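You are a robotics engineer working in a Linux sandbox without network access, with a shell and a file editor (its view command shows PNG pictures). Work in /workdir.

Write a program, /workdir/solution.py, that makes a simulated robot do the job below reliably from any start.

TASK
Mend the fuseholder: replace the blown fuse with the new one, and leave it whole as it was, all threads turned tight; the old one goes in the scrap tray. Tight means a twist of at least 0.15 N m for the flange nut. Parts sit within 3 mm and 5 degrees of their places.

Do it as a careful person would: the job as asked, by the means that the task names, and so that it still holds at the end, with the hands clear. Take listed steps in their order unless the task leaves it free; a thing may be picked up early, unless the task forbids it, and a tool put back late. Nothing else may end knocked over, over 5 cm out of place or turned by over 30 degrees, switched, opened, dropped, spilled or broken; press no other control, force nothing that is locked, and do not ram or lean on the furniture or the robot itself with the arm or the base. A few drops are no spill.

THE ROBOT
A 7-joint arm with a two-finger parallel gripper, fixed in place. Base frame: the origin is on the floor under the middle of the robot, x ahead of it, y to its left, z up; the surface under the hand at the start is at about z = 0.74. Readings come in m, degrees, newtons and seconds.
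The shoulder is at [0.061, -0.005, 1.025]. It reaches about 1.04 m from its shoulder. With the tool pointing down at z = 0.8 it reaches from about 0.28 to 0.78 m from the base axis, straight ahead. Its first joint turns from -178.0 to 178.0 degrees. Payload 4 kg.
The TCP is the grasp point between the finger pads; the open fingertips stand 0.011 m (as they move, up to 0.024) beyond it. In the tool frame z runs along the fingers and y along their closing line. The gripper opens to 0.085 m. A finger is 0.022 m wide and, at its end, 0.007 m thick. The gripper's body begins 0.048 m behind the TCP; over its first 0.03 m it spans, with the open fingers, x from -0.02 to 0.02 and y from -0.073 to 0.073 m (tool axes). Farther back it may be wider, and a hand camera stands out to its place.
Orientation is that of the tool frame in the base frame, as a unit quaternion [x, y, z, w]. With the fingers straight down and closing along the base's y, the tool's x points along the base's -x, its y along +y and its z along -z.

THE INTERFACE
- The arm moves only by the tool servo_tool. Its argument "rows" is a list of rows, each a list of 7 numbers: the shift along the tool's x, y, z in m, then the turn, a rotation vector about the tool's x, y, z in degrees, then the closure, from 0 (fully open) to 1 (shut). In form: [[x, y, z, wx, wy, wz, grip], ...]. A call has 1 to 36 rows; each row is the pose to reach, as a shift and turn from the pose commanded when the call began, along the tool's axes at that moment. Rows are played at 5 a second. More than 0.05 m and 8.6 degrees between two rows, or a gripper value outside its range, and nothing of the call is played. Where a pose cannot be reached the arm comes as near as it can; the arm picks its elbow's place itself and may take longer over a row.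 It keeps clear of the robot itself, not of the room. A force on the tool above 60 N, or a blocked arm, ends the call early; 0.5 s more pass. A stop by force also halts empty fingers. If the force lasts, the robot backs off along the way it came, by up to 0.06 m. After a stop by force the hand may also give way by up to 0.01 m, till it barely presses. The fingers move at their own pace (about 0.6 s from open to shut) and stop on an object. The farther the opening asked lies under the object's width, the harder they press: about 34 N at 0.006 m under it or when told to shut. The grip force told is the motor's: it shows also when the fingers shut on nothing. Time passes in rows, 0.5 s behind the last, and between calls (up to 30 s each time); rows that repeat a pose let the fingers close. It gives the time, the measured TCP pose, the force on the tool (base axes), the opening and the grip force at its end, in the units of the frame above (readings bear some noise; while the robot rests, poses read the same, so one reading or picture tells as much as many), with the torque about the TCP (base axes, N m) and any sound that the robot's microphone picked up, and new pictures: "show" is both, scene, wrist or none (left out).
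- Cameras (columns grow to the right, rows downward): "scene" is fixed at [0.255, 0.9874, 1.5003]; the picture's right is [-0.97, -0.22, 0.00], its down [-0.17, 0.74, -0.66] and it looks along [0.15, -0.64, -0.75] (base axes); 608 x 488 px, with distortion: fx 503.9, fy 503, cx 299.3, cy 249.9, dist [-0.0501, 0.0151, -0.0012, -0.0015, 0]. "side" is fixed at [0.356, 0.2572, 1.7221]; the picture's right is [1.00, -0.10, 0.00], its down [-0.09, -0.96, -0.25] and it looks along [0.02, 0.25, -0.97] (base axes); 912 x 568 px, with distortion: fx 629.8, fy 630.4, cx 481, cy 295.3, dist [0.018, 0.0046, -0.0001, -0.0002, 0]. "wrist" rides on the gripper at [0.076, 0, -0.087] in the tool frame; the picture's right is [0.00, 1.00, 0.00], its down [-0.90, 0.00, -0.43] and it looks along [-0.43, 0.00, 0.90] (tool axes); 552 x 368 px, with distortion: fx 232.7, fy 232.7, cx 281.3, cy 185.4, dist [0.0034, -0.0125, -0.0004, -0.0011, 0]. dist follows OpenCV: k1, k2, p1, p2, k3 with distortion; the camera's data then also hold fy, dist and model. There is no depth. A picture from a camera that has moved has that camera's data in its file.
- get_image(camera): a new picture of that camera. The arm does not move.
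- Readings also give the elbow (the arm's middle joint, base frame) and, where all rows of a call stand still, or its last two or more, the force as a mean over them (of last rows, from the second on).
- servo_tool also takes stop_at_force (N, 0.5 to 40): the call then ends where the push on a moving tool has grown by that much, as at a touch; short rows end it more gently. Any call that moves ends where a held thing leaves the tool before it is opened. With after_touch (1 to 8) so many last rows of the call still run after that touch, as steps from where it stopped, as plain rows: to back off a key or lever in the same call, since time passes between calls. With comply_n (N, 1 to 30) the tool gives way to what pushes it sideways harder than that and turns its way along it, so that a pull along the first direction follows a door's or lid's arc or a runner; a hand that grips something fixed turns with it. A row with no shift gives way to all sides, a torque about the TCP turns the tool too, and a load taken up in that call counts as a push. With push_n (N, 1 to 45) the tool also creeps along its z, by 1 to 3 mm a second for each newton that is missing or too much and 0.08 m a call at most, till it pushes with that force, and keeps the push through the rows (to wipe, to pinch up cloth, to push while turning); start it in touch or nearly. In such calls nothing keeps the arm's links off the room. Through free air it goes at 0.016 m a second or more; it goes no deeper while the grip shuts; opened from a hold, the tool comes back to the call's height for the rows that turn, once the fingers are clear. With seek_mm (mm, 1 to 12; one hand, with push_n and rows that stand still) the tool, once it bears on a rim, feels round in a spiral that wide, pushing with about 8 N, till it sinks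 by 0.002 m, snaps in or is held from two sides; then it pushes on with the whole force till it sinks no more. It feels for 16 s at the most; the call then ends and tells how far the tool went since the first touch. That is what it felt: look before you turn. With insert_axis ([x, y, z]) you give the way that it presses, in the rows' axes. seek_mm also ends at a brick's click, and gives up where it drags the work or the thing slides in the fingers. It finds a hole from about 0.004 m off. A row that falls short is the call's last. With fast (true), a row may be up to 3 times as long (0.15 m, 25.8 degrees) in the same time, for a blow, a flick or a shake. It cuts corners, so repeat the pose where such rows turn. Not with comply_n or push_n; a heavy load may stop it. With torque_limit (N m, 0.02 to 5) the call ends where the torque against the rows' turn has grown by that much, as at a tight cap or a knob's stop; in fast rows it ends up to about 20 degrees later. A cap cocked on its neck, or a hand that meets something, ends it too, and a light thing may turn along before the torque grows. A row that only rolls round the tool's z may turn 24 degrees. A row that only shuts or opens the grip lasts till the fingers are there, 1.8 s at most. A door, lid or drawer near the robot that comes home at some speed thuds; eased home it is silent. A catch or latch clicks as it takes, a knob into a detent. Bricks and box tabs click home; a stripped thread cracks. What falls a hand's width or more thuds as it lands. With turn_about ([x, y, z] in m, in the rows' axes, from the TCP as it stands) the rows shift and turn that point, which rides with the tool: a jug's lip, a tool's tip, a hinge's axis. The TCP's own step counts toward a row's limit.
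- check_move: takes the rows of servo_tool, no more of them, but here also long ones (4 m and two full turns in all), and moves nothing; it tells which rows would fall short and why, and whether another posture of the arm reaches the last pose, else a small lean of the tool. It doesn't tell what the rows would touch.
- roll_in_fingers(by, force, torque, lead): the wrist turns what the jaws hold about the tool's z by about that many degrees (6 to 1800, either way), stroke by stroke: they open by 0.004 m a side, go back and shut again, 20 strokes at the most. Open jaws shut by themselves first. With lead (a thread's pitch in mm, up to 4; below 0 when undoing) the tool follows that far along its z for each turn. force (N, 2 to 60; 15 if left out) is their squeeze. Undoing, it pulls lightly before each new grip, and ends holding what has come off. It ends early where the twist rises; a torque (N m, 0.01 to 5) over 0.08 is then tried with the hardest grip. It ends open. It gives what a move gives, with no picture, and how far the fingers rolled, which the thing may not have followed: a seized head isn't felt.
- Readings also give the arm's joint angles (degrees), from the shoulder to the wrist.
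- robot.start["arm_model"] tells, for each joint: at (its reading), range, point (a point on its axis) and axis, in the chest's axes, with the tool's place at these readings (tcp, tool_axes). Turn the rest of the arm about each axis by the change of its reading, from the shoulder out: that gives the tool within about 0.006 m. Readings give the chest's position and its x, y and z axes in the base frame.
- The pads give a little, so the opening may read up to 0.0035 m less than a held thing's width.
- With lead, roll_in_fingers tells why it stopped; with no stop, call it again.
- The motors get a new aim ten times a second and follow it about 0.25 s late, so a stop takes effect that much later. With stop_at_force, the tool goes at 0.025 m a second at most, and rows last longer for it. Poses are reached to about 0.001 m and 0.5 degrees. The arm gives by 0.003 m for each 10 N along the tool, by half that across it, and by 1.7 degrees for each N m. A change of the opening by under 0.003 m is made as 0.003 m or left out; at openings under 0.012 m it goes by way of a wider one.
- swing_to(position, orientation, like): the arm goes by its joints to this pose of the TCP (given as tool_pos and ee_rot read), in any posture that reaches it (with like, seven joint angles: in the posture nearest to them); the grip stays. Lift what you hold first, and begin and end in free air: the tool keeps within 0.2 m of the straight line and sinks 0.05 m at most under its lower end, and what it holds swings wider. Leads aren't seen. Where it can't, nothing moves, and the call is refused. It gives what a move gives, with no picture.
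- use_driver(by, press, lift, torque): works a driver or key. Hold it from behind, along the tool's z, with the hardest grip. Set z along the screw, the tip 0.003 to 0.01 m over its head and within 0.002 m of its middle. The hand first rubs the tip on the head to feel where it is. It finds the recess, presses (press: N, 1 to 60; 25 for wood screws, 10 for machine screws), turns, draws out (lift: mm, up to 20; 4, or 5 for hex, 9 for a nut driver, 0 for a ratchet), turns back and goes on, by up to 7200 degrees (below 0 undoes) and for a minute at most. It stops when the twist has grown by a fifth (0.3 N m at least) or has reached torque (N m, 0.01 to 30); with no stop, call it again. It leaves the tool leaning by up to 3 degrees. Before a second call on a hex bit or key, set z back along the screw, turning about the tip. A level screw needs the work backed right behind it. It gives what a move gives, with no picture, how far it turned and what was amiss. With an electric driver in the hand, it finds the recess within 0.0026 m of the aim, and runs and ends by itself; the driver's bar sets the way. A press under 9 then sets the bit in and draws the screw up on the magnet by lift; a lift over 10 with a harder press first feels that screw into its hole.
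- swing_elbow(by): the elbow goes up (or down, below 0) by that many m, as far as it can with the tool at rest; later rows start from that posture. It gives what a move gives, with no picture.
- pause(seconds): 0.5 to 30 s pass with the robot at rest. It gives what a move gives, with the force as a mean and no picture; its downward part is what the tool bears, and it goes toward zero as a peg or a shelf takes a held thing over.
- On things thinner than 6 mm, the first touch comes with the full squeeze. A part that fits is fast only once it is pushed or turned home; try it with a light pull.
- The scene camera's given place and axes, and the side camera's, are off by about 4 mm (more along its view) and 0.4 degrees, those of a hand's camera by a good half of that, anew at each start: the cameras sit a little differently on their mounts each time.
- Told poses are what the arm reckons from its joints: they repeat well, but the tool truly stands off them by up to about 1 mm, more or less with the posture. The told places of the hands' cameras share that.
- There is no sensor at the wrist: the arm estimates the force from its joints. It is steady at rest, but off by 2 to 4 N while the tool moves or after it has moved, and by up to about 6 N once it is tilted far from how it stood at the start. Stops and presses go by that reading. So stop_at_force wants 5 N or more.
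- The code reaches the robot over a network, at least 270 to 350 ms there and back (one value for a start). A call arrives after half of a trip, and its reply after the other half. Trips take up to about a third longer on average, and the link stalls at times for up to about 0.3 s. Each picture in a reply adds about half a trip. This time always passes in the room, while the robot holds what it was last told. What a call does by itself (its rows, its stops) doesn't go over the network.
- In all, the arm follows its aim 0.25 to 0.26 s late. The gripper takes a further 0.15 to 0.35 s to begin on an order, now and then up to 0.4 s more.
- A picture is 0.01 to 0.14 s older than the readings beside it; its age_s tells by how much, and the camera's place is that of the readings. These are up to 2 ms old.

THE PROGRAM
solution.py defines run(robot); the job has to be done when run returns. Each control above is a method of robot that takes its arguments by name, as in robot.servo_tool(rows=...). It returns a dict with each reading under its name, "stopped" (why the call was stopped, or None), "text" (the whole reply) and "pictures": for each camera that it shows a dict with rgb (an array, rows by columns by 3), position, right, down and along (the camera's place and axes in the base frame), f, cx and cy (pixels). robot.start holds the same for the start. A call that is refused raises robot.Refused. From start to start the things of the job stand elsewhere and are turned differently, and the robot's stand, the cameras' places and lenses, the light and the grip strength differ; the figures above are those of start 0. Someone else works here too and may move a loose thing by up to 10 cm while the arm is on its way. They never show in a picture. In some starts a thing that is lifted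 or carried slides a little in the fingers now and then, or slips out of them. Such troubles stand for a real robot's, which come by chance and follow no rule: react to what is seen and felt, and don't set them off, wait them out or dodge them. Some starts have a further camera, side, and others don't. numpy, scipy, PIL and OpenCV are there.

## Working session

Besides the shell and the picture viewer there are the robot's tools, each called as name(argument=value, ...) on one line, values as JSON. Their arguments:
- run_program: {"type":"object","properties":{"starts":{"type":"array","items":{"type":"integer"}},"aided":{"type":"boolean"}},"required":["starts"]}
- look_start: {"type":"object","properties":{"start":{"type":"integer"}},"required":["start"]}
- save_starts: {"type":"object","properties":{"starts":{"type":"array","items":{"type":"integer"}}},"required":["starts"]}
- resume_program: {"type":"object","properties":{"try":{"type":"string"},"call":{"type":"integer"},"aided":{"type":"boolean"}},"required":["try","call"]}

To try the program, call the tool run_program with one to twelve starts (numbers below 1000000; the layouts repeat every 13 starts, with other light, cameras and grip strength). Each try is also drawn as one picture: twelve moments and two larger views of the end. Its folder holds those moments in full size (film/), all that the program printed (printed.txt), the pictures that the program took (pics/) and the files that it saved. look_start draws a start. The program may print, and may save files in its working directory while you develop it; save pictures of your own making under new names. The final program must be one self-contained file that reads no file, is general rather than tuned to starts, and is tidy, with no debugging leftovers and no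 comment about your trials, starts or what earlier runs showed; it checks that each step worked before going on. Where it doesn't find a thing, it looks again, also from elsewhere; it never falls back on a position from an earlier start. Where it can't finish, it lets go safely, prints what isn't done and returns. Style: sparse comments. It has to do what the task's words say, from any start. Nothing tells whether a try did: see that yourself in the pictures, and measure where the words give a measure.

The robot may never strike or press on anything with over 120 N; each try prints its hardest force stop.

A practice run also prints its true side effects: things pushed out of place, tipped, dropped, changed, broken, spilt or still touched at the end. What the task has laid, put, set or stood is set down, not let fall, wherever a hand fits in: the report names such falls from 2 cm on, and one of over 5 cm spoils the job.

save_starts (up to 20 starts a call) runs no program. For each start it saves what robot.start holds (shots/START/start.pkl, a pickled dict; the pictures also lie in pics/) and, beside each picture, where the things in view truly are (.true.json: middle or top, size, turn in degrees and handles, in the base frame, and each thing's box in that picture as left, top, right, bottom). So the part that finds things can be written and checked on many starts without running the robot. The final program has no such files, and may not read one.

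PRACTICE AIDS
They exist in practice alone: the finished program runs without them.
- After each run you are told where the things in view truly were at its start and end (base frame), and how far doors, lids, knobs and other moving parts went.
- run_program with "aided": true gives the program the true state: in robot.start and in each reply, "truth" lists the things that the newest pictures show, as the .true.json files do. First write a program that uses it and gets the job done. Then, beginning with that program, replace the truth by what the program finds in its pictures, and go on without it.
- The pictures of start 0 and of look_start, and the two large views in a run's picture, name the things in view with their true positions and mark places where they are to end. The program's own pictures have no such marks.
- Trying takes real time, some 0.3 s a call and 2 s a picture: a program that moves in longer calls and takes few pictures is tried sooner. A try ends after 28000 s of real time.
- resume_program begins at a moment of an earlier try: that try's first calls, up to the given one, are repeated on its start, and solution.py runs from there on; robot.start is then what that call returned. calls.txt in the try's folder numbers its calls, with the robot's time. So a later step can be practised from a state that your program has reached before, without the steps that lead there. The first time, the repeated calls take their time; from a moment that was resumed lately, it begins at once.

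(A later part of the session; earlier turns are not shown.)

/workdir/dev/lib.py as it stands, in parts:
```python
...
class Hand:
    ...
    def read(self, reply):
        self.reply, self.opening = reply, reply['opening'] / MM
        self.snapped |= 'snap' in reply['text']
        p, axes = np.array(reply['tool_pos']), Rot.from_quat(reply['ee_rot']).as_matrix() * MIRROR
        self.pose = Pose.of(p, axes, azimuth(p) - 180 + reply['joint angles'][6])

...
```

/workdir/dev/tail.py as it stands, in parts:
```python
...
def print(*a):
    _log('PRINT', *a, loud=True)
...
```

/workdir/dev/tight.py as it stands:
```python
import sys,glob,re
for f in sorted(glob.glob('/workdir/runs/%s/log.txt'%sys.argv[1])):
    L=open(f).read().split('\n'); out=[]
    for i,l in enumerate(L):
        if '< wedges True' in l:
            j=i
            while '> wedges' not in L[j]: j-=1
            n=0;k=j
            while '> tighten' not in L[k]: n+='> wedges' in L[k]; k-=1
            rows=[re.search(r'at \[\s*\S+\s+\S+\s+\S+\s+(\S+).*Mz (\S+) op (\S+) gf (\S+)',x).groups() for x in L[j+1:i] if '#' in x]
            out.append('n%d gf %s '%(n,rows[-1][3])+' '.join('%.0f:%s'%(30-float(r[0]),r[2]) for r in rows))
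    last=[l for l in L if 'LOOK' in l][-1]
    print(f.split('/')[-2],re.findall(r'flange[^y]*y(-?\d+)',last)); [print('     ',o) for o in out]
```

run_program(starts=[2001,2002,2003,2004,2005,2006,2007,2008,2009,2010,2011,2012])

```text
start 2001: the program ran to its end; ended at 941 s after 318 calls; force stops 0; side effects: none; picture: runs/042_start2001/film.png
truly, at the start (base frame, m): new fuse middle [0.46, 0.289, 0.747], turned -93.0 degrees; flange nut middle [0.59, 0.449, 0.784], turned -45.0 degrees; flange nut middle [0.633, 0.406, 0.784], turned -45.0 degrees; amber cover middle [0.612, 0.428, 0.783], turned -45.0 degrees; blown fuse middle [0.612, 0.428, 0.781], turned -45.0 degrees; scrap tray top [0.688, 0.163, 0.744], turned -37.0 degrees
truly, at the end (base frame, m): new fuse middle [0.612, 0.428, 0.781], turned -45.0 degrees; flange nut middle [0.59, 0.449, 0.784], turned -5.0 degrees; flange nut middle [0.633, 0.406, 0.784], turned -7.0 degrees; amber cover middle [0.612, 0.428, 0.783], turned -45.0 degrees; blown fuse middle [0.688, 0.162, 0.751], turned -37.0 degrees; scrap tray top [0.689, 0.163, 0.744], turned -37.0 degrees; nut driver middle [0.838, 0.336, 0.807], turned -45.0 degrees; leaflet middle [0.739, 0.674, 0.873], turned -49.0 degrees; scrap tray middle [0.689, 0.163, 0.751], turned -37.0 degrees
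The fuseholder is mended.

start 2002: the program ran to its end; ended at 963 s after 333 calls; force stops 0; side effects: none; picture: runs/042_start2002/film.png
truly, at the start (base frame, m): new fuse middle [0.316, 0.624, 0.747], turned -154.0 degrees; flange nut middle [0.413, 0.485, 0.784], turned -45.0 degrees; flange nut middle [0.457, 0.441, 0.784], turned -45.0 degrees; amber cover middle [0.435, 0.463, 0.783], turned -45.0 degrees; blown fuse middle [0.435, 0.463, 0.781], turned -45.0 degrees; scrap tray top [0.588, 0.244, 0.744], turned -36.0 degrees; scrap tray middle [0.588, 0.244, 0.751], turned -36.0 degrees
truly, at the end (base frame, m): new fuse middle [0.435, 0.463, 0.781], turned 135.0 degrees; flange nut middle [0.413, 0.485, 0.784], turned -6.0 degrees; flange nut middle [0.457, 0.441, 0.784], turned -8.0 degrees; amber cover middle [0.435, 0.463, 0.783], turned -45.0 degrees; blown fuse middle [0.587, 0.246, 0.751], turned -36.0 degrees; scrap tray top [0.589, 0.244, 0.744], turned -36.0 degrees; nut driver middle [0.661, 0.371, 0.807], turned -45.0 degrees; scrap tray middle [0.589, 0.244, 0.751], turned -36.0 degrees; leaflet middle [0.684, 0.691, 0.873], turned -60.0 degrees
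The fuseholder is mended.

start 2003: the program ran to its end; ended at 946 s after 323 calls; force stops 0; side effects: none; picture: runs/042_start2003/film.png
truly, at the start (base frame, m): new fuse middle [0.329, 0.654, 0.747], turned -35.0 degrees; flange nut middle [0.519, 0.449, 0.784], turned -45.0 degrees; flange nut middle [0.563, 0.406, 0.784], turned -45.0 degrees; amber cover middle [0.541, 0.428, 0.783], turned -45.0 degrees; blown fuse middle [0.541, 0.428, 0.781], turned -45.0 degrees; scrap tray top [0.67, 0.22, 0.744], turned -29.0 degrees
truly, at the end (base frame, m): new fuse middle [0.541, 0.427, 0.781], turned -45.0 degrees; flange nut middle [0.519, 0.449, 0.784], turned -2.0 degrees; flange nut middle [0.563, 0.406, 0.784], turned -3.0 degrees; amber cover middle [0.541, 0.428, 0.783], turned -45.0 degrees; blown fuse middle [0.668, 0.221, 0.751], turned -29.0 degrees; scrap tray top [0.671, 0.22, 0.744], turned -29.0 degrees; nut driver middle [0.767, 0.336, 0.807], turned -45.0 degrees; leaflet middle [0.681, 0.666, 0.873], turned -53.0 degrees; scrap tray middle [0.671, 0.22, 0.751], turned -29.0 degrees
The fuseholder is mended.

start 2004: the program ran to its end; ended at 989 s after 332 calls; force stops 0; side effects: none; picture: runs/042_start2004/film.png
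truly, at the start (base frame, m): new fuse middle [0.315, 0.581, 0.747], turned -103.0 degrees; flange nut middle [0.555, 0.485, 0.784], turned -45.0 degrees; flange nut middle [0.598, 0.441, 0.784], turned -45.0 degrees; amber cover middle [0.576, 0.463, 0.783], turned -45.0 degrees; blown fuse middle [0.576, 0.463, 0.781], turned -45.0 degrees; scrap tray top [0.685, 0.251, 0.744], turned -35.0 degrees
truly, at the end (base frame, m): new fuse middle [0.577, 0.463, 0.781], turned -45.0 degrees; flange nut middle [0.555, 0.485, 0.784], turned -2.0 degrees; flange nut middle [0.598, 0.441, 0.784], turned -3.0 degrees; amber cover middle [0.576, 0.463, 0.783], turned -45.0 degrees; blown fuse middle [0.683, 0.253, 0.751], turned -35.0 degrees; scrap tray top [0.685, 0.251, 0.744], turned -35.0 degrees; nut driver middle [0.803, 0.371, 0.807], turned -45.0 degrees; scrap tray middle [0.685, 0.251, 0.751], turned -35.0 degrees; leaflet middle [0.795, 0.643, 0.873], turned -33.0 degrees
The fuseholder is mended.

start 2005: the program ran to its end; ended at 913 s after 324 calls; force stops 0; side effects: none; picture: runs/042_start2005/film.png
truly, at the start (base frame, m): new fuse middle [0.295, 0.297, 0.747], turned 86.0 degrees; flange nut middle [0.519, 0.379, 0.784], turned -45.0 degrees; flange nut middle [0.563, 0.336, 0.784], turned -45.0 degrees; amber cover middle [0.541, 0.357, 0.783], turned -45.0 degrees; blown fuse middle [0.541, 0.357, 0.781], turned -45.0 degrees; scrap tray top [0.685, 0.186, 0.744], turned -43.0 degrees; scrap tray middle [0.685, 0.186, 0.751], turned -43.0 degrees
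truly, at the end (base frame, m): new fuse middle [0.541, 0.358, 0.781], turned 135.0 degrees; flange nut middle [0.519, 0.379, 0.784], turned -3.0 degrees; flange nut middle [0.563, 0.336, 0.784], turned -4.0 degrees; amber cover middle [0.541, 0.357, 0.783], turned -45.0 degrees; blown fuse middle [0.678, 0.182, 0.751], turned -28.0 degrees; scrap tray top [0.685, 0.186, 0.744], turned -43.0 degrees; nut driver middle [0.767, 0.265, 0.807], turned -45.0 degrees; scrap tray middle [0.685, 0.186, 0.751], turned -43.0 degrees; leaflet middle [0.815, 0.518, 0.873], turned -52.0 degrees
The fuseholder is mended.

start 2006: the program ran to its end; ended at 940 s after 319 calls; force stops 0; side effects: none; picture: runs/042_start2006/film.png
truly, at the start (base frame, m): new fuse middle [0.29, 0.69, 0.747], turned -165.0 degrees; flange nut middle [0.519, 0.52, 0.784], turned -45.0 degrees; flange nut middle [0.563, 0.477, 0.784], turned -45.0 degrees; amber cover middle [0.541, 0.498, 0.783], turned -45.0 degrees; blown fuse middle [0.541, 0.498, 0.781], turned -45.0 degrees; scrap tray top [0.592, 0.3, 0.744], turned -11.0 degrees; scrap tray middle [0.592, 0.3, 0.751], turned -11.0 degrees
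truly, at the end (base frame, m): new fuse middle [0.541, 0.498, 0.781], turned 134.0 degrees; flange nut middle [0.519, 0.52, 0.784], turned -2.0 degrees; flange nut middle [0.563, 0.477, 0.784], turned -1.0 degrees; amber cover middle [0.541, 0.498, 0.783], turned -45.0 degrees; blown fuse middle [0.592, 0.3, 0.751], turned -11.0 degrees; scrap tray top [0.592, 0.301, 0.744], turned -11.0 degrees; scrap tray middle [0.592, 0.301, 0.751], turned -11.0 degrees; nut driver middle [0.767, 0.406, 0.807], turned -45.0 degrees; leaflet middle [0.8, 0.651, 0.873], turned -38.0 degrees
The fuseholder is mended.

start 2007: the program ran to its end; ended at 918 s after 322 calls; force stops 0; side effects: none; picture: runs/042_start2007/film.png
truly, at the start (base frame, m): new fuse middle [0.55, 0.341, 0.747], turned 136.0 degrees; flange nut middle [0.585, 0.1, 0.784], turned -90.0 degrees; flange nut middle [0.585, 0.039, 0.784], turned -90.0 degrees; amber cover middle [0.585, 0.07, 0.783], turned -90.0 degrees; blown fuse middle [0.585, 0.07, 0.781], turned -90.0 degrees; scrap tray top [0.458, -0.119, 0.744], turned -65.0 degrees; scrap tray middle [0.458, -0.119, 0.751], turned -65.0 degrees
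truly, at the end (base frame, m): new fuse middle [0.585, 0.07, 0.781], turned 91.0 degrees; flange nut middle [0.585, 0.101, 0.784], turned -45.0 degrees; flange nut middle [0.585, 0.04, 0.784], turned -60.0 degrees; amber cover middle [0.585, 0.07, 0.783], turned -90.0 degrees; blown fuse middle [0.457, -0.115, 0.751], turned -65.0 degrees; scrap tray top [0.458, -0.119, 0.744], turned -65.0 degrees; nut driver middle [0.68, -0.155, 0.807], turned -90.0 degrees; scrap tray middle [0.458, -0.119, 0.751], turned -65.0 degrees; leaflet middle [0.937, -0.015, 0.873], turned -101.0 degrees
The fuseholder is mended.

start 2008: the program ran to its end; ended at 903 s after 318 calls; force stops 0; side effects: none; picture: runs/042_start2008/film.png
truly, at the start (base frame, m): new fuse middle [0.375, -0.208, 0.747], turned -63.0 degrees; flange nut middle [0.585, -0.1, 0.784], turned -90.0 degrees; flange nut middle [0.585, -0.161, 0.784], turned -90.0 degrees; amber cover middle [0.585, -0.13, 0.783], turned -90.0 degrees; blown fuse middle [0.585, -0.13, 0.781], turned -90.0 degrees; scrap tray top [0.453, -0.367, 0.744], turned -105.0 degrees; scrap tray middle [0.453, -0.367, 0.751], turned -105.0 degrees; nut driver middle [0.68, -0.355, 0.807], turned -90.0 degrees; leaflet middle [0.755, -0.067, 0.873], turned -88.0 degrees
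truly, at the end (base frame, m): new fuse middle [0.584, -0.13, 0.781], turned -90.0 degrees; flange nut middle [0.585, -0.099, 0.784], turned -46.0 degrees; flange nut middle [0.585, -0.161, 0.784], turned -47.0 degrees; amber cover middle [0.585, -0.13, 0.783], turned -90.0 degrees; blown fuse middle [0.454, -0.366, 0.751], turned -105.0 degrees; scrap tray top [0.454, -0.367, 0.744], turned -105.0 degrees; leaflet middle [0.755, -0.067, 0.873], turned -88.0 degrees; nut driver middle [0.68, -0.355, 0.807], turned -90.0 degrees; scrap tray middle [0.454, -0.367, 0.751], turned -105.0 degrees
The fuseholder is mended.

start 2009: the program ran to its end; ended at 920 s after 320 calls; force stops 0; side effects: none; picture: runs/042_start2009/film.png
truly, at the start (base frame, m): new fuse middle [0.421, 0.626, 0.747], turned 4.0 degrees; flange nut middle [0.449, 0.449, 0.784], turned -45.0 degrees; flange nut middle [0.492, 0.406, 0.784], turned -45.0 degrees; amber cover middle [0.47, 0.428, 0.783], turned -45.0 degrees; blown fuse middle [0.47, 0.428, 0.781], turned -45.0 degrees; scrap tray top [0.607, 0.2, 0.744], turned -40.0 degrees; scrap tray middle [0.607, 0.2, 0.751], turned -40.0 degrees
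truly, at the end (base frame, m): new fuse middle [0.471, 0.428, 0.781], turned -45.0 degrees; flange nut middle [0.449, 0.449, 0.784], turned 0.0 degrees; flange nut middle [0.492, 0.406, 0.784], turned -1.0 degrees; amber cover middle [0.47, 0.428, 0.783], turned -45.0 degrees; blown fuse middle [0.606, 0.202, 0.751], turned -40.0 degrees; scrap tray top [0.607, 0.2, 0.744], turned -40.0 degrees; nut driver middle [0.697, 0.336, 0.807], turned -45.0 degrees; scrap tray middle [0.607, 0.2, 0.751], turned -40.0 degrees; leaflet middle [0.759, 0.536, 0.873], turned -32.0 degrees
The fuseholder is mended.

start 2010: the program ran to its end; ended at 933 s after 322 calls; force stops 0; side effects: none; picture: runs/042_start2010/film.png
truly, at the start (base frame, m): new fuse middle [0.371, 0.348, 0.747], turned -23.0 degrees; flange nut middle [0.585, 0.1, 0.784], turned -90.0 degrees; flange nut middle [0.585, 0.039, 0.784], turned -90.0 degrees; amber cover middle [0.585, 0.07, 0.783], turned -90.0 degrees; blown fuse middle [0.585, 0.07, 0.781], turned -90.0 degrees; scrap tray top [0.558, -0.17, 0.744], turned -99.0 degrees; nut driver middle [0.68, -0.155, 0.807], turned -90.0 degrees; scrap tray middle [0.558, -0.17, 0.751], turned -99.0 degrees; leaflet middle [0.792, 0.185, 0.873], turned -71.0 degrees
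truly, at the end (base frame, m): new fuse middle [0.585, 0.07, 0.781], turned -90.0 degrees; flange nut middle [0.585, 0.1, 0.784], turned -46.0 degrees; flange nut middle [0.585, 0.039, 0.784], turned -47.0 degrees; amber cover middle [0.585, 0.07, 0.783], turned -90.0 degrees; blown fuse middle [0.55, -0.169, 0.751], turned -115.0 degrees; scrap tray top [0.558, -0.17, 0.744], turned -99.0 degrees; leaflet middle [0.792, 0.185, 0.873], turned -71.0 degrees; nut driver middle [0.68, -0.155, 0.807], turned -90.0 degrees; scrap tray middle [0.558, -0.17, 0.751], turned -99.0 degrees
The fuseholder is mended.

start 2011: the program ran to its end; ended at 897 s after 323 calls; force stops 0; side effects: none; picture: runs/042_start2011/film.png
truly, at the start (base frame, m): new fuse middle [0.231, 0.511, 0.747], turned 32.0 degrees; flange nut middle [0.378, 0.52, 0.784], turned -45.0 degrees; flange nut middle [0.421, 0.477, 0.784], turned -45.0 degrees; amber cover middle [0.4, 0.498, 0.783], turned -45.0 degrees; blown fuse middle [0.4, 0.498, 0.781], turned -45.0 degrees; scrap tray top [0.538, 0.3, 0.744], turned -22.0 degrees; scrap tray middle [0.538, 0.3, 0.751], turned -22.0 degrees; nut driver middle [0.626, 0.406, 0.807], turned -45.0 degrees
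truly, at the end (base frame, m): new fuse middle [0.399, 0.498, 0.781], turned -45.0 degrees; flange nut middle [0.378, 0.52, 0.784], turned -2.0 degrees; flange nut middle [0.421, 0.477, 0.784], turned -4.0 degrees; amber cover middle [0.4, 0.498, 0.783], turned -45.0 degrees; blown fuse middle [0.538, 0.3, 0.751], turned -22.0 degrees; scrap tray top [0.538, 0.301, 0.744], turned -22.0 degrees; nut driver middle [0.626, 0.406, 0.807], turned -45.0 degrees; scrap tray middle [0.538, 0.301, 0.751], turned -22.0 degrees; leaflet middle [0.689, 0.635, 0.873], turned -33.0 degrees
The fuseholder is mended.

start 2012: the program ran to its end; ended at 993 s after 330 calls; force stops 0; side effects: none; picture: runs/042_start2012/film.png
truly, at the start (base frame, m): new fuse middle [0.286, 0.652, 0.747], turned -158.0 degrees; flange nut middle [0.484, 0.555, 0.784], turned -45.0 degrees; flange nut middle [0.527, 0.512, 0.784], turned -45.0 degrees; amber cover middle [0.506, 0.534, 0.783], turned -45.0 degrees; blown fuse middle [0.506, 0.534, 0.781], turned -45.0 degrees; scrap tray top [0.664, 0.33, 0.744], turned -33.0 degrees
truly, at the end (base frame, m): new fuse middle [0.505, 0.534, 0.781], turned 134.0 degrees; flange nut middle [0.484, 0.555, 0.784], turned -1.0 degrees; flange nut middle [0.527, 0.512, 0.784], turned -4.0 degrees; amber cover middle [0.506, 0.534, 0.783], turned -45.0 degrees; blown fuse middle [0.659, 0.323, 0.751], turned -18.0 degrees; scrap tray top [0.663, 0.329, 0.744], turned -33.0 degrees; nut driver middle [0.732, 0.442, 0.807], turned -45.0 degrees; leaflet middle [0.706, 0.754, 0.873], turned -62.0 degrees; scrap tray middle [0.663, 0.329, 0.751], turned -33.0 degrees
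The fuseholder is mended.
```

```bash
cd /workdir; python dev/tight.py '037_start149'; awk '/> wedges RIGHT/{c++} c>=5' runs/037_start149/log.txt | head -24 | sed -e 's/  */ /g' | cut -c1-150; python - <<'E'
import glob,re
for f in sorted(glob.glob('/workdir/runs/0[2-4][0-9]*/log.txt')):
    t=open(f).read()
    if 'is mended' not in t: continue
    last=[l for l in t.split('\n') if 'LOOK' in l][-1]
    y=[int(v)%60 for v in re.findall(r'flange[^y]*y(-?\d+)',last)]
    if len(y)==2 and (abs(y[0]-y[1])>3 or min(y)<37 or max(y)>46): print(f.split('/')[-2],y)
E
tail -75 runs/042_start2007/calls.txt | head -60 | awk '{printf "%s:%s ",$1,$2}'
```

```text
037_start149 ['45', '36']
      n6 gf 32.8 -0:9.9 15:10.3 20:10.3 24:10.8
      n6 gf 32.3 -0:9.9 15:9.9 30:10.3 34:10.8
 837.3 > wedges RIGHT_NUT
 838.5 #277 1 [] at [35.7 2.8 54.3 29.7 0.1 0.4] err [ 0.3 -0.4 0.1] F [-1.5 0.4 -0.4] Mz -0.16 op 9.9 gf 32.9 el 1.30 J -32/50/-26/120 
 839.5 #278 1 [] at [36.4 1.4 54.3 14.9 0. 0.4] err [ 0.1 -0.6 0.1] F [0.4 0.3 1.4] Mz -0.11 op 9.9 gf 32.3 el 1.31 J -26/48/-15/112 
 840.5 #279 1 [] at [36.5 -0.3 54.2 0.2 0.2 0.3] err [-0.3 -0.5 -0. ] F [0.6 2.5 0.2] Mz -0.14 op 9.9 gf 32.5 el 1.31 J -20/46/-4/105 
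 841.6 #280 1 [] at [ 36.3 -1.6 53.9 -14.8 0.4 0.3] err [-0.3 -0.5 -0.3] F [-1.8 1.6 -0.2] Mz -0.16 op 9.9 gf 32.6 el 1.32 J -14/46/7/98 
 842.7 #281 1 [] at [ 35.9 -3.1 54.3 -30.1 -0.1 0.1] err [-0.6 -0.6 0.1] F [-2.2 1.6 1.9] Mz -0.07 op 9.9 gf 33.4 el 1.31 J -8/47/18/90 
 844.9 #282 6 [] at [36. 2.1 54.6 30.1 -0.3 0. ] err [-0.4 -0.7 0.4] F [-2. 0.9 0.5] Mz 0.07 op 16.1 gf 0.0 el 1.30 J -31/50/-26/120 
 844.9 < wedges False
 844.9 > wedges RIGHT_NUT
 846.4 #283 1 [] at [35.2 2.7 54.4 30.1 -0.3 0.2] err [0.2 0.1 0.2] F [-0.3 1.2 -0.3] Mz 0.08 op 9.9 gf 32.4 el 1.30 J -31/50/-25/120 
 847.4 #284 1 [] at [36. 1.2 54.3 15.4 0.1 0.3] err [-0.1 -0.2 0.1] F [0.2 2.3 1.3] Mz 0.05 op 9.9 gf 32.8 el 1.31 J -26/48/-15/113 
 848.6 #285 1 [] at [36.4 -0.2 54.4 0.3 -0. 0.3] err [-0.2 -0.4 0.2] F [ 0.4 3.5 -0.5] Mz 0.07 op 10.3 gf 32.9 el 1.31 J -20/46/-4/105 
 849.6 #286 1 [] at [36.7 -0.7 54.4 -4.5 0. 0.2] err [-0.3 -0.8 0.2] F [-2.8 2.1 -0.9] Mz 0.02 op 10.8 gf 32.3 el 1.31 J -20/46/-3/101 
 849.6 < wedges True
 851.0 #287 1 [] at [36.7 -0.7 54.4 -5.1 0. 0.2] err [-0.3 -0.8 0.2] F [-2.4 2.3 -1. ] Mz -0.17 op 15.6 gf 0.2 el 1.31 J -19/46/-3/101 
 852.6 #288 3 [] at [36.6 -0.8 80. -5.1 0. 0.3] err [-0.4 -0.7 0.8] F [-0.2 0.8 -2.8] Mz -0.29 op 15.6 gf 0.1 el 1.33 J -20/44/-3/101 
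 852.6 > probe 31.0 34.0
 854.0 #289 1 [] at [36.6 -1. 79.5 -5.1 0. 0.2] err [-0.6 -0.7 0.3] F [-0.2 0.7 -2.8] Mz -0.29 op 0.0 gf 26.7 el 1.33 J -20/44/-3/101 
 855.0 #290 1 [] at [31.9 -0.6 66.5 -0.2 0. 0.3] err [-0.6 -0.9 0.3] F [-3.3 0.1 1.8] Mz 0.06 op 0.0 gf 26.2 el 1.32 J -20/45/-4/104 
 857.5 #291 10 ['stop_at_force'] at [31.6 -0.3 58. -0.2 0. 0.3] err [-0.3 -0.6 9.8] F [-3.5 0.8 1.9] Mz 0.05 op 0.0 gf 27.0 el 1.32 J -20/46/-4/104 st
 859.0 #292 5 ['stop_at_force'] at [31.6 -0.2 58. -0.2 0. 0.3] err [-0.2 -0.6 9.8] F [-2.4 0.9 1.9] Mz 0.0 op 0.0 gf 26.6 el 1.32 J -20/46/-5/104 stop
 860.2 #293 2 [] at [31.5 -0.6 70.5 -0.2 0. 0.3] err [-0.4 0.1 0.5] F [-2. 1.4 -0.7] Mz -0.06 op 0.0 gf 26.8 el 1.32 J -20/45/-5/104 
 860.2 < probe 0.7883
 860.2 < tighten None
037_start149 [45, 36]
041_start168 [43, 37]
248:737.6 249:748.2 250:758.9 251:768.9 252:779.1 253:789.5 254:799.3 255:809.5 256:811.0 257:812.1 258:813.2 259:814.2 260:815.3 261:817.6 262:819.0 263:820.1 264:821.2 265:823.1 266:824.1 267:827.3 268:828.8 269:829.9 270:830.9 271:832.0 272:833.2 273:835.7 274:837.4 275:838.5 276:839.5 277:840.7 278:841.8 279:844.4 280:845.9 281:847.0 282:848.0 283:849.1 284:850.3 285:852.6 286:854.0 287:855.1 288:856.2 289:857.3 290:858.3 291:859.8 292:861.3 293:862.8 294:865.2 295:867.6 296:869.1 297:871.1 298:872.8 299:875.2 300:876.3 301:877.8 302:880.7 303:882.7 304:884.3 305:885.4 306:889.1 307:890.2 
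```

```bash
cd /workdir && cat > solution.py <<'E'
import numpy as np
def run(robot):
    def step(turn, grip, n=1, show='wrist'):
        r = robot.servo_tool(rows=[[0, 0, 0, 0, 0, turn * (i + 1) / n, grip] for i in range(n)], turn_about=[0.005, 0, 0], show=show)
        y = [t['yaw'] for t in r.get('truth') or [] if t['name'] == 'flange nut' and 'centre' in t and t['centre'][1] < 0.07]
        return '%.1f/%.2f/%s' % (r['opening'] * 1000, r['moment'][2], y[0] if y else None)
    op = 1 - 16 / 85
    print('grip', step(0, 1))
    print('fwd 5 deg each (opening/Mz/nut yaw)', *[step(5, 1) for _ in range(8)])
    step(0, op); step(-10, op); print('regrip', step(0, 1))
    print('fwd 4', *[step(4, 1) for _ in range(4)])
    step(0, op); step(-16, op); print('regrip', step(0, 1))
    print('back 5', *[step(-5, 1) for _ in range(8)])
    print('fwd 5', *[step(5, 1) for _ in range(10)])
E
```

```text
(no output)
```

resume_program(try="042_start2007", call=285, aided=true)

```text
start 2007: the program ran to its end; ended at 901 s after 37 calls; force stops 0; side effects: fu nut1 is still touched; picture: runs/043_start2007/film.png
truly, at the start (base frame, m): new fuse middle [0.55, 0.341, 0.747], turned 136.0 degrees; flange nut middle [0.585, 0.1, 0.784], turned -90.0 degrees; flange nut middle [0.585, 0.039, 0.784], turned -90.0 degrees; amber cover middle [0.585, 0.07, 0.783], turned -90.0 degrees; blown fuse middle [0.585, 0.07, 0.781], turned -90.0 degrees; scrap tray top [0.458, -0.119, 0.744], turned -65.0 degrees; scrap tray middle [0.458, -0.119, 0.751], turned -65.0 degrees
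truly, at the end (base frame, m): new fuse middle [0.585, 0.07, 0.781], turned 90.0 degrees; flange nut middle [0.585, 0.1, 0.784], turned -45.0 degrees; flange nut middle [0.585, 0.04, 0.784], turned -60.0 degrees; amber cover middle [0.446, 0.09, 0.758], turned -90.0 degrees; blown fuse middle [0.457, -0.115, 0.751], turned -65.0 degrees; scrap tray top [0.458, -0.119, 0.744], turned -65.0 degrees; scrap tray middle [0.458, -0.119, 0.751], turned -65.0 degrees; nut driver middle [0.68, -0.155, 0.807], turned -90.0 degrees; leaflet middle [0.937, -0.015, 0.873], turned -101.0 degrees
grip 10.0/-0.10/-29.0
fwd 5 deg each (opening/Mz/nut yaw) 10.0/-0.07/-34.0 10.0/-0.07/-40.0 10.0/-0.04/-44.0 10.0/-0.03/-48.0 10.0/0.05/-53.0 10.4/0.08/-56.0 10.4/0.15/-60.0 10.9/0.14/-60.0
regrip 10.0/-0.04/-60.0
fwd 4 10.4/0.14/-61.0 10.4/0.14/-61.0 10.9/0.11/-61.0 11.2/0.16/-61.0
regrip 10.0/-0.08/-61.0
back 5 10.0/-0.14/-58.0 10.4/-0.09/-53.0 10.0/-0.10/-48.0 10.0/-0.07/-43.0 10.0/-0.05/-37.0 10.0/-0.01/-31.0 10.0/-0.09/-26.0 10.0/-0.07/-21.0
fwd 5 10.0/-0.11/-25.0 10.0/-0.16/-30.0 10.0/-0.13/-35.0 10.0/-0.06/-40.0 10.0/-0.03/-44.0 10.0/0.06/-49.0 10.4/0.07/-52.0 10.4/0.04/-56.0 10.4/0.12/-59.0 10.9/0.08/-60.0
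```

```bash
cd /workdir && cp dev/sol_042.py solution.py
```

```text
(no output)
```

```bash
cd /workdir && cmp solution.py dev/sol_042.py && echo same
```

```text
same
```

run_program(starts=[3001,3002,3003,3004,3005,3006,3007,3008,3009,3010,3011,3012])

```text
start 3001: the program ran to its end; ended at 920 s after 319 calls; force stops 0; side effects: none; picture: runs/044_start3001/film.png
truly, at the start (base frame, m): new fuse middle [0.393, 0.008, 0.747], turned 77.0 degrees; flange nut middle [0.585, 0.0, 0.784], turned -90.0 degrees; flange nut middle [0.585, -0.061, 0.784], turned -90.0 degrees; amber cover middle [0.585, -0.03, 0.783], turned -90.0 degrees; blown fuse middle [0.585, -0.03, 0.781], turned -90.0 degrees; scrap tray top [0.489, -0.25, 0.744], turned -84.0 degrees
truly, at the end (base frame, m): new fuse middle [0.585, -0.03, 0.781], turned 90.0 degrees; flange nut middle [0.585, 0.001, 0.784], turned -46.0 degrees; flange nut middle [0.585, -0.061, 0.784], turned -46.0 degrees; amber cover middle [0.585, -0.03, 0.783], turned -90.0 degrees; blown fuse middle [0.488, -0.251, 0.751], turned -84.0 degrees; scrap tray top [0.49, -0.251, 0.744], turned -84.0 degrees; leaflet middle [0.794, 0.098, 0.873], turned -70.0 degrees; nut driver middle [0.68, -0.255, 0.807], turned -90.0 degrees; scrap tray middle [0.49, -0.251, 0.751], turned -84.0 degrees
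The fuseholder is mended.

start 3002: the program ran to its end; ended at 938 s after 319 calls; force stops 0; side effects: none; picture: runs/044_start3002/film.png
truly, at the start (base frame, m): new fuse middle [0.46, 0.289, 0.747], turned -93.0 degrees; flange nut middle [0.59, 0.449, 0.784], turned -45.0 degrees; flange nut middle [0.633, 0.406, 0.784], turned -45.0 degrees; amber cover middle [0.612, 0.428, 0.783], turned -45.0 degrees; blown fuse middle [0.612, 0.428, 0.781], turned -45.0 degrees; scrap tray top [0.688, 0.163, 0.744], turned -37.0 degrees; scrap tray middle [0.688, 0.163, 0.751], turned -37.0 degrees; nut driver middle [0.838, 0.336, 0.807], turned -45.0 degrees
truly, at the end (base frame, m): new fuse middle [0.612, 0.428, 0.781], turned -45.0 degrees; flange nut middle [0.59, 0.449, 0.784], turned -2.0 degrees; flange nut middle [0.633, 0.406, 0.784], turned -2.0 degrees; amber cover middle [0.612, 0.428, 0.783], turned -45.0 degrees; blown fuse middle [0.687, 0.165, 0.751], turned -36.0 degrees; scrap tray top [0.689, 0.163, 0.744], turned -37.0 degrees; nut driver middle [0.838, 0.336, 0.807], turned -45.0 degrees; leaflet middle [0.739, 0.674, 0.873], turned -49.0 degrees; scrap tray middle [0.689, 0.163, 0.751], turned -37.0 degrees
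The fuseholder is mended.

start 3003: the program ran to its end; ended at 914 s after 320 calls; force stops 0; side effects: none; picture: runs/044_start3003/film.png
truly, at the start (base frame, m): new fuse middle [0.316, 0.624, 0.747], turned -154.0 degrees; flange nut middle [0.413, 0.485, 0.784], turned -45.0 degrees; flange nut middle [0.457, 0.441, 0.784], turned -45.0 degrees; amber cover middle [0.435, 0.463, 0.783], turned -45.0 degrees; blown fuse middle [0.435, 0.463, 0.781], turned -45.0 degrees; scrap tray top [0.588, 0.244, 0.744], turned -36.0 degrees; scrap tray middle [0.588, 0.244, 0.751], turned -36.0 degrees; nut driver middle [0.661, 0.371, 0.807], turned -45.0 degrees
truly, at the end (base frame, m): new fuse middle [0.435, 0.463, 0.781], turned 135.0 degrees; flange nut middle [0.413, 0.485, 0.784], turned 1.0 degrees; flange nut middle [0.457, 0.441, 0.784], turned -1.0 degrees; amber cover middle [0.435, 0.463, 0.783], turned -45.0 degrees; blown fuse middle [0.586, 0.245, 0.751], turned -36.0 degrees; scrap tray top [0.588, 0.244, 0.744], turned -36.0 degrees; nut driver middle [0.661, 0.371, 0.807], turned -45.0 degrees; scrap tray middle [0.588, 0.244, 0.751], turned -36.0 degrees; leaflet middle [0.684, 0.691, 0.873], turned -60.0 degrees
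The fuseholder is mended.

start 3004: the program ran to its end; ended at 966 s after 337 calls; force stops 0; side effects: none; picture: runs/044_start3004/film.png
truly, at the start (base frame, m): new fuse middle [0.329, 0.654, 0.747], turned -35.0 degrees; flange nut middle [0.519, 0.449, 0.784], turned -45.0 degrees; flange nut middle [0.563, 0.406, 0.784], turned -45.0 degrees; amber cover middle [0.541, 0.428, 0.783], turned -45.0 degrees; blown fuse middle [0.541, 0.428, 0.781], turned -45.0 degrees; scrap tray top [0.67, 0.22, 0.744], turned -29.0 degrees; scrap tray middle [0.67, 0.22, 0.751], turned -29.0 degrees
truly, at the end (base frame, m): new fuse middle [0.541, 0.428, 0.781], turned -46.0 degrees; flange nut middle [0.519, 0.449, 0.784], turned -2.0 degrees; flange nut middle [0.563, 0.406, 0.784], turned -3.0 degrees; amber cover middle [0.541, 0.428, 0.783], turned -45.0 degrees; blown fuse middle [0.67, 0.221, 0.751], turned -29.0 degrees; scrap tray top [0.671, 0.22, 0.744], turned -29.0 degrees; nut driver middle [0.767, 0.336, 0.807], turned -45.0 degrees; leaflet middle [0.681, 0.666, 0.873], turned -53.0 degrees; scrap tray middle [0.671, 0.22, 0.751], turned -29.0 degrees
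The fuseholder is mended.

start 3005: the program ran to its end; ended at 958 s after 320 calls; force stops 0; side effects: none; picture: runs/044_start3005/film.png
truly, at the start (base frame, m): new fuse middle [0.315, 0.581, 0.747], turned -103.0 degrees; flange nut middle [0.555, 0.485, 0.784], turned -45.0 degrees; flange nut middle [0.598, 0.441, 0.784], turned -45.0 degrees; amber cover middle [0.576, 0.463, 0.783], turned -45.0 degrees; blown fuse middle [0.576, 0.463, 0.781], turned -45.0 degrees; scrap tray top [0.685, 0.251, 0.744], turned -35.0 degrees
truly, at the end (base frame, m): new fuse middle [0.576, 0.463, 0.781], turned -45.0 degrees; flange nut middle [0.555, 0.485, 0.784], turned 0.0 degrees; flange nut middle [0.598, 0.441, 0.784], turned -1.0 degrees; amber cover middle [0.576, 0.463, 0.783], turned -45.0 degrees; blown fuse middle [0.682, 0.252, 0.751], turned -35.0 degrees; scrap tray top [0.685, 0.251, 0.744], turned -35.0 degrees; nut driver middle [0.803, 0.371, 0.807], turned -45.0 degrees; scrap tray middle [0.685, 0.251, 0.751], turned -35.0 degrees; leaflet middle [0.795, 0.643, 0.873], turned -33.0 degrees
The fuseholder is mended.

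start 3006: the program ran to its end; ended at 1133 s after 400 calls; force stops 0; side effects: none; picture: runs/044_start3006/film.png
truly, at the start (base frame, m): new fuse middle [0.295, 0.297, 0.747], turned 86.0 degrees; flange nut middle [0.519, 0.379, 0.784], turned -45.0 degrees; flange nut middle [0.563, 0.335, 0.784], turned -45.0 degrees; amber cover middle [0.541, 0.357, 0.783], turned -45.0 degrees; blown fuse middle [0.541, 0.357, 0.781], turned -45.0 degrees; scrap tray top [0.685, 0.186, 0.744], turned -43.0 degrees; scrap tray middle [0.685, 0.186, 0.751], turned -43.0 degrees; nut driver middle [0.767, 0.265, 0.807], turned -45.0 degrees
truly, at the end (base frame, m): new fuse middle [0.541, 0.357, 0.781], turned 135.0 degrees; flange nut middle [0.519, 0.379, 0.784], turned -1.0 degrees; flange nut middle [0.563, 0.335, 0.784], turned -3.0 degrees; amber cover middle [0.541, 0.357, 0.783], turned -45.0 degrees; blown fuse middle [0.678, 0.181, 0.751], turned -28.0 degrees; scrap tray top [0.685, 0.186, 0.744], turned -44.0 degrees; nut driver middle [0.767, 0.265, 0.807], turned -45.0 degrees; scrap tray middle [0.685, 0.186, 0.751], turned -44.0 degrees; leaflet middle [0.815, 0.518, 0.873], turned -52.0 degrees
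Trouble: the left nut did not go on
Trouble: the left nut slipped out
The fuseholder is mended.

start 3007: the program ran to its end; ended at 941 s after 321 calls; force stops 0; side effects: none; picture: runs/044_start3007/film.png
truly, at the start (base frame, m): new fuse middle [0.29, 0.69, 0.747], turned -165.0 degrees; flange nut middle [0.519, 0.52, 0.784], turned -45.0 degrees; flange nut middle [0.563, 0.477, 0.784], turned -45.0 degrees; amber cover middle [0.541, 0.498, 0.783], turned -45.0 degrees; blown fuse middle [0.541, 0.498, 0.781], turned -45.0 degrees; scrap tray top [0.592, 0.3, 0.744], turned -11.0 degrees
truly, at the end (base frame, m): new fuse middle [0.541, 0.499, 0.781], turned 135.0 degrees; flange nut middle [0.519, 0.52, 0.784], turned 0.0 degrees; flange nut middle [0.563, 0.477, 0.784], turned 0.0 degrees; amber cover middle [0.541, 0.498, 0.783], turned -45.0 degrees; blown fuse middle [0.593, 0.3, 0.751], turned -11.0 degrees; scrap tray top [0.592, 0.3, 0.744], turned -11.0 degrees; scrap tray middle [0.592, 0.3, 0.751], turned -11.0 degrees; nut driver middle [0.767, 0.406, 0.807], turned -45.0 degrees; leaflet middle [0.8, 0.651, 0.873], turned -38.0 degrees
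The fuseholder is mended.

start 3008: the program ran to its end; ended at 1083 s after 403 calls; force stops 0; side effects: none; picture: runs/044_start3008/film.png
truly, at the start (base frame, m): new fuse middle [0.55, 0.341, 0.747], turned 136.0 degrees; flange nut middle [0.585, 0.1, 0.784], turned -90.0 degrees; flange nut middle [0.585, 0.039, 0.784], turned -90.0 degrees; amber cover middle [0.585, 0.07, 0.783], turned -90.0 degrees; blown fuse middle [0.585, 0.07, 0.781], turned -90.0 degrees; scrap tray top [0.458, -0.119, 0.744], turned -65.0 degrees; scrap tray middle [0.458, -0.119, 0.751], turned -65.0 degrees; nut driver middle [0.68, -0.155, 0.807], turned -90.0 degrees
truly, at the end (base frame, m): new fuse middle [0.585, 0.07, 0.781], turned 90.0 degrees; flange nut middle [0.585, 0.101, 0.784], turned -44.0 degrees; flange nut middle [0.585, 0.039, 0.784], turned -46.0 degrees; amber cover middle [0.585, 0.07, 0.783], turned -90.0 degrees; blown fuse middle [0.457, -0.117, 0.751], turned -66.0 degrees; scrap tray top [0.458, -0.119, 0.744], turned -65.0 degrees; nut driver middle [0.68, -0.155, 0.807], turned -90.0 degrees; scrap tray middle [0.458, -0.119, 0.751], turned -65.0 degrees; leaflet middle [0.937, -0.015, 0.873], turned -101.0 degrees
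Trouble: the left nut slipped out
Trouble: the right nut slipped out
The fuseholder is mended.

start 3009: the program ran to its end; ended at 900 s after 318 calls; force stops 0; side effects: none; picture: runs/044_start3009/film.png
truly, at the start (base frame, m): new fuse middle [0.375, -0.208, 0.747], turned -63.0 degrees; flange nut middle [0.585, -0.1, 0.784], turned -90.0 degrees; flange nut middle [0.585, -0.161, 0.784], turned -90.0 degrees; amber cover middle [0.585, -0.13, 0.783], turned -90.0 degrees; blown fuse middle [0.585, -0.13, 0.781], turned -90.0 degrees; scrap tray top [0.453, -0.367, 0.744], turned -105.0 degrees; leaflet middle [0.755, -0.067, 0.873], turned -88.0 degrees; nut driver middle [0.68, -0.355, 0.807], turned -90.0 degrees; scrap tray middle [0.453, -0.367, 0.751], turned -105.0 degrees
truly, at the end (base frame, m): new fuse middle [0.585, -0.13, 0.781], turned -90.0 degrees; flange nut middle [0.585, -0.099, 0.784], turned -46.0 degrees; flange nut middle [0.585, -0.161, 0.784], turned -47.0 degrees; amber cover middle [0.585, -0.13, 0.783], turned -90.0 degrees; blown fuse middle [0.454, -0.365, 0.751], turned -105.0 degrees; scrap tray top [0.454, -0.367, 0.744], turned -105.0 degrees; leaflet middle [0.755, -0.067, 0.873], turned -88.0 degrees; nut driver middle [0.68, -0.355, 0.807], turned -90.0 degrees; scrap tray middle [0.454, -0.367, 0.751], turned -105.0 degrees
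The fuseholder is mended.

start 3010: the program ran to its end; ended at 959 s after 343 calls; force stops 0; side effects: none; picture: runs/044_start3010/film.png
truly, at the start (base frame, m): new fuse middle [0.421, 0.626, 0.747], turned 4.0 degrees; flange nut middle [0.449, 0.449, 0.784], turned -45.0 degrees; flange nut middle [0.492, 0.406, 0.784], turned -45.0 degrees; amber cover middle [0.47, 0.428, 0.783], turned -45.0 degrees; blown fuse middle [0.47, 0.428, 0.781], turned -45.0 degrees; scrap tray top [0.607, 0.2, 0.744], turned -40.0 degrees; scrap tray middle [0.607, 0.2, 0.751], turned -40.0 degrees
truly, at the end (base frame, m): new fuse middle [0.47, 0.428, 0.781], turned -45.0 degrees; flange nut middle [0.449, 0.449, 0.784], turned 0.0 degrees; flange nut middle [0.492, 0.406, 0.784], turned -2.0 degrees; amber cover middle [0.47, 0.428, 0.783], turned -45.0 degrees; blown fuse middle [0.606, 0.202, 0.751], turned -40.0 degrees; scrap tray top [0.607, 0.2, 0.744], turned -40.0 degrees; nut driver middle [0.697, 0.336, 0.807], turned -45.0 degrees; scrap tray middle [0.607, 0.2, 0.751], turned -40.0 degrees; leaflet middle [0.759, 0.536, 0.873], turned -32.0 degrees
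Trouble: the left nut slipped out
The fuseholder is mended.

start 3011: the program ran to its end; ended at 914 s after 324 calls; force stops 0; side effects: none; picture: runs/044_start3011/film.png
truly, at the start (base frame, m): new fuse middle [0.371, 0.348, 0.747], turned -23.0 degrees; flange nut middle [0.585, 0.1, 0.784], turned -90.0 degrees; flange nut middle [0.585, 0.039, 0.784], turned -90.0 degrees; amber cover middle [0.585, 0.07, 0.783], turned -90.0 degrees; blown fuse middle [0.585, 0.07, 0.781], turned -90.0 degrees; scrap tray top [0.558, -0.17, 0.744], turned -99.0 degrees; nut driver middle [0.68, -0.155, 0.807], turned -90.0 degrees; scrap tray middle [0.558, -0.17, 0.751], turned -99.0 degrees
truly, at the end (base frame, m): new fuse middle [0.586, 0.07, 0.781], turned -90.0 degrees; flange nut middle [0.585, 0.1, 0.784], turned -46.0 degrees; flange nut middle [0.585, 0.039, 0.784], turned -47.0 degrees; amber cover middle [0.585, 0.07, 0.783], turned -90.0 degrees; blown fuse middle [0.559, -0.168, 0.751], turned -114.0 degrees; scrap tray top [0.559, -0.17, 0.744], turned -99.0 degrees; leaflet middle [0.792, 0.185, 0.873], turned -71.0 degrees; nut driver middle [0.68, -0.155, 0.807], turned -90.0 degrees; scrap tray middle [0.559, -0.17, 0.751], turned -99.0 degrees
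The fuseholder is mended.

start 3012: the program ran to its end; ended at 961 s after 341 calls; force stops 0; side effects: none; picture: runs/044_start3012/film.png
truly, at the start (base frame, m): new fuse middle [0.231, 0.511, 0.747], turned 32.0 degrees; flange nut middle [0.378, 0.52, 0.784], turned -45.0 degrees; flange nut middle [0.421, 0.477, 0.784], turned -45.0 degrees; amber cover middle [0.4, 0.498, 0.783], turned -45.0 degrees; blown fuse middle [0.4, 0.498, 0.781], turned -45.0 degrees; scrap tray top [0.538, 0.3, 0.744], turned -22.0 degrees; scrap tray middle [0.538, 0.3, 0.751], turned -22.0 degrees; nut driver middle [0.626, 0.406, 0.807], turned -45.0 degrees
truly, at the end (base frame, m): new fuse middle [0.4, 0.499, 0.781], turned -45.0 degrees; flange nut middle [0.378, 0.52, 0.784], turned -1.0 degrees; flange nut middle [0.421, 0.477, 0.784], turned -1.0 degrees; amber cover middle [0.4, 0.498, 0.783], turned -45.0 degrees; blown fuse middle [0.535, 0.302, 0.751], turned -22.0 degrees; scrap tray top [0.538, 0.3, 0.744], turned -22.0 degrees; nut driver middle [0.626, 0.406, 0.807], turned -45.0 degrees; scrap tray middle [0.538, 0.3, 0.751], turned -22.0 degrees; leaflet middle [0.689, 0.635, 0.873], turned -33.0 degrees
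Trouble: the new fuse was not gripped squarely
The fuseholder is mended.
```

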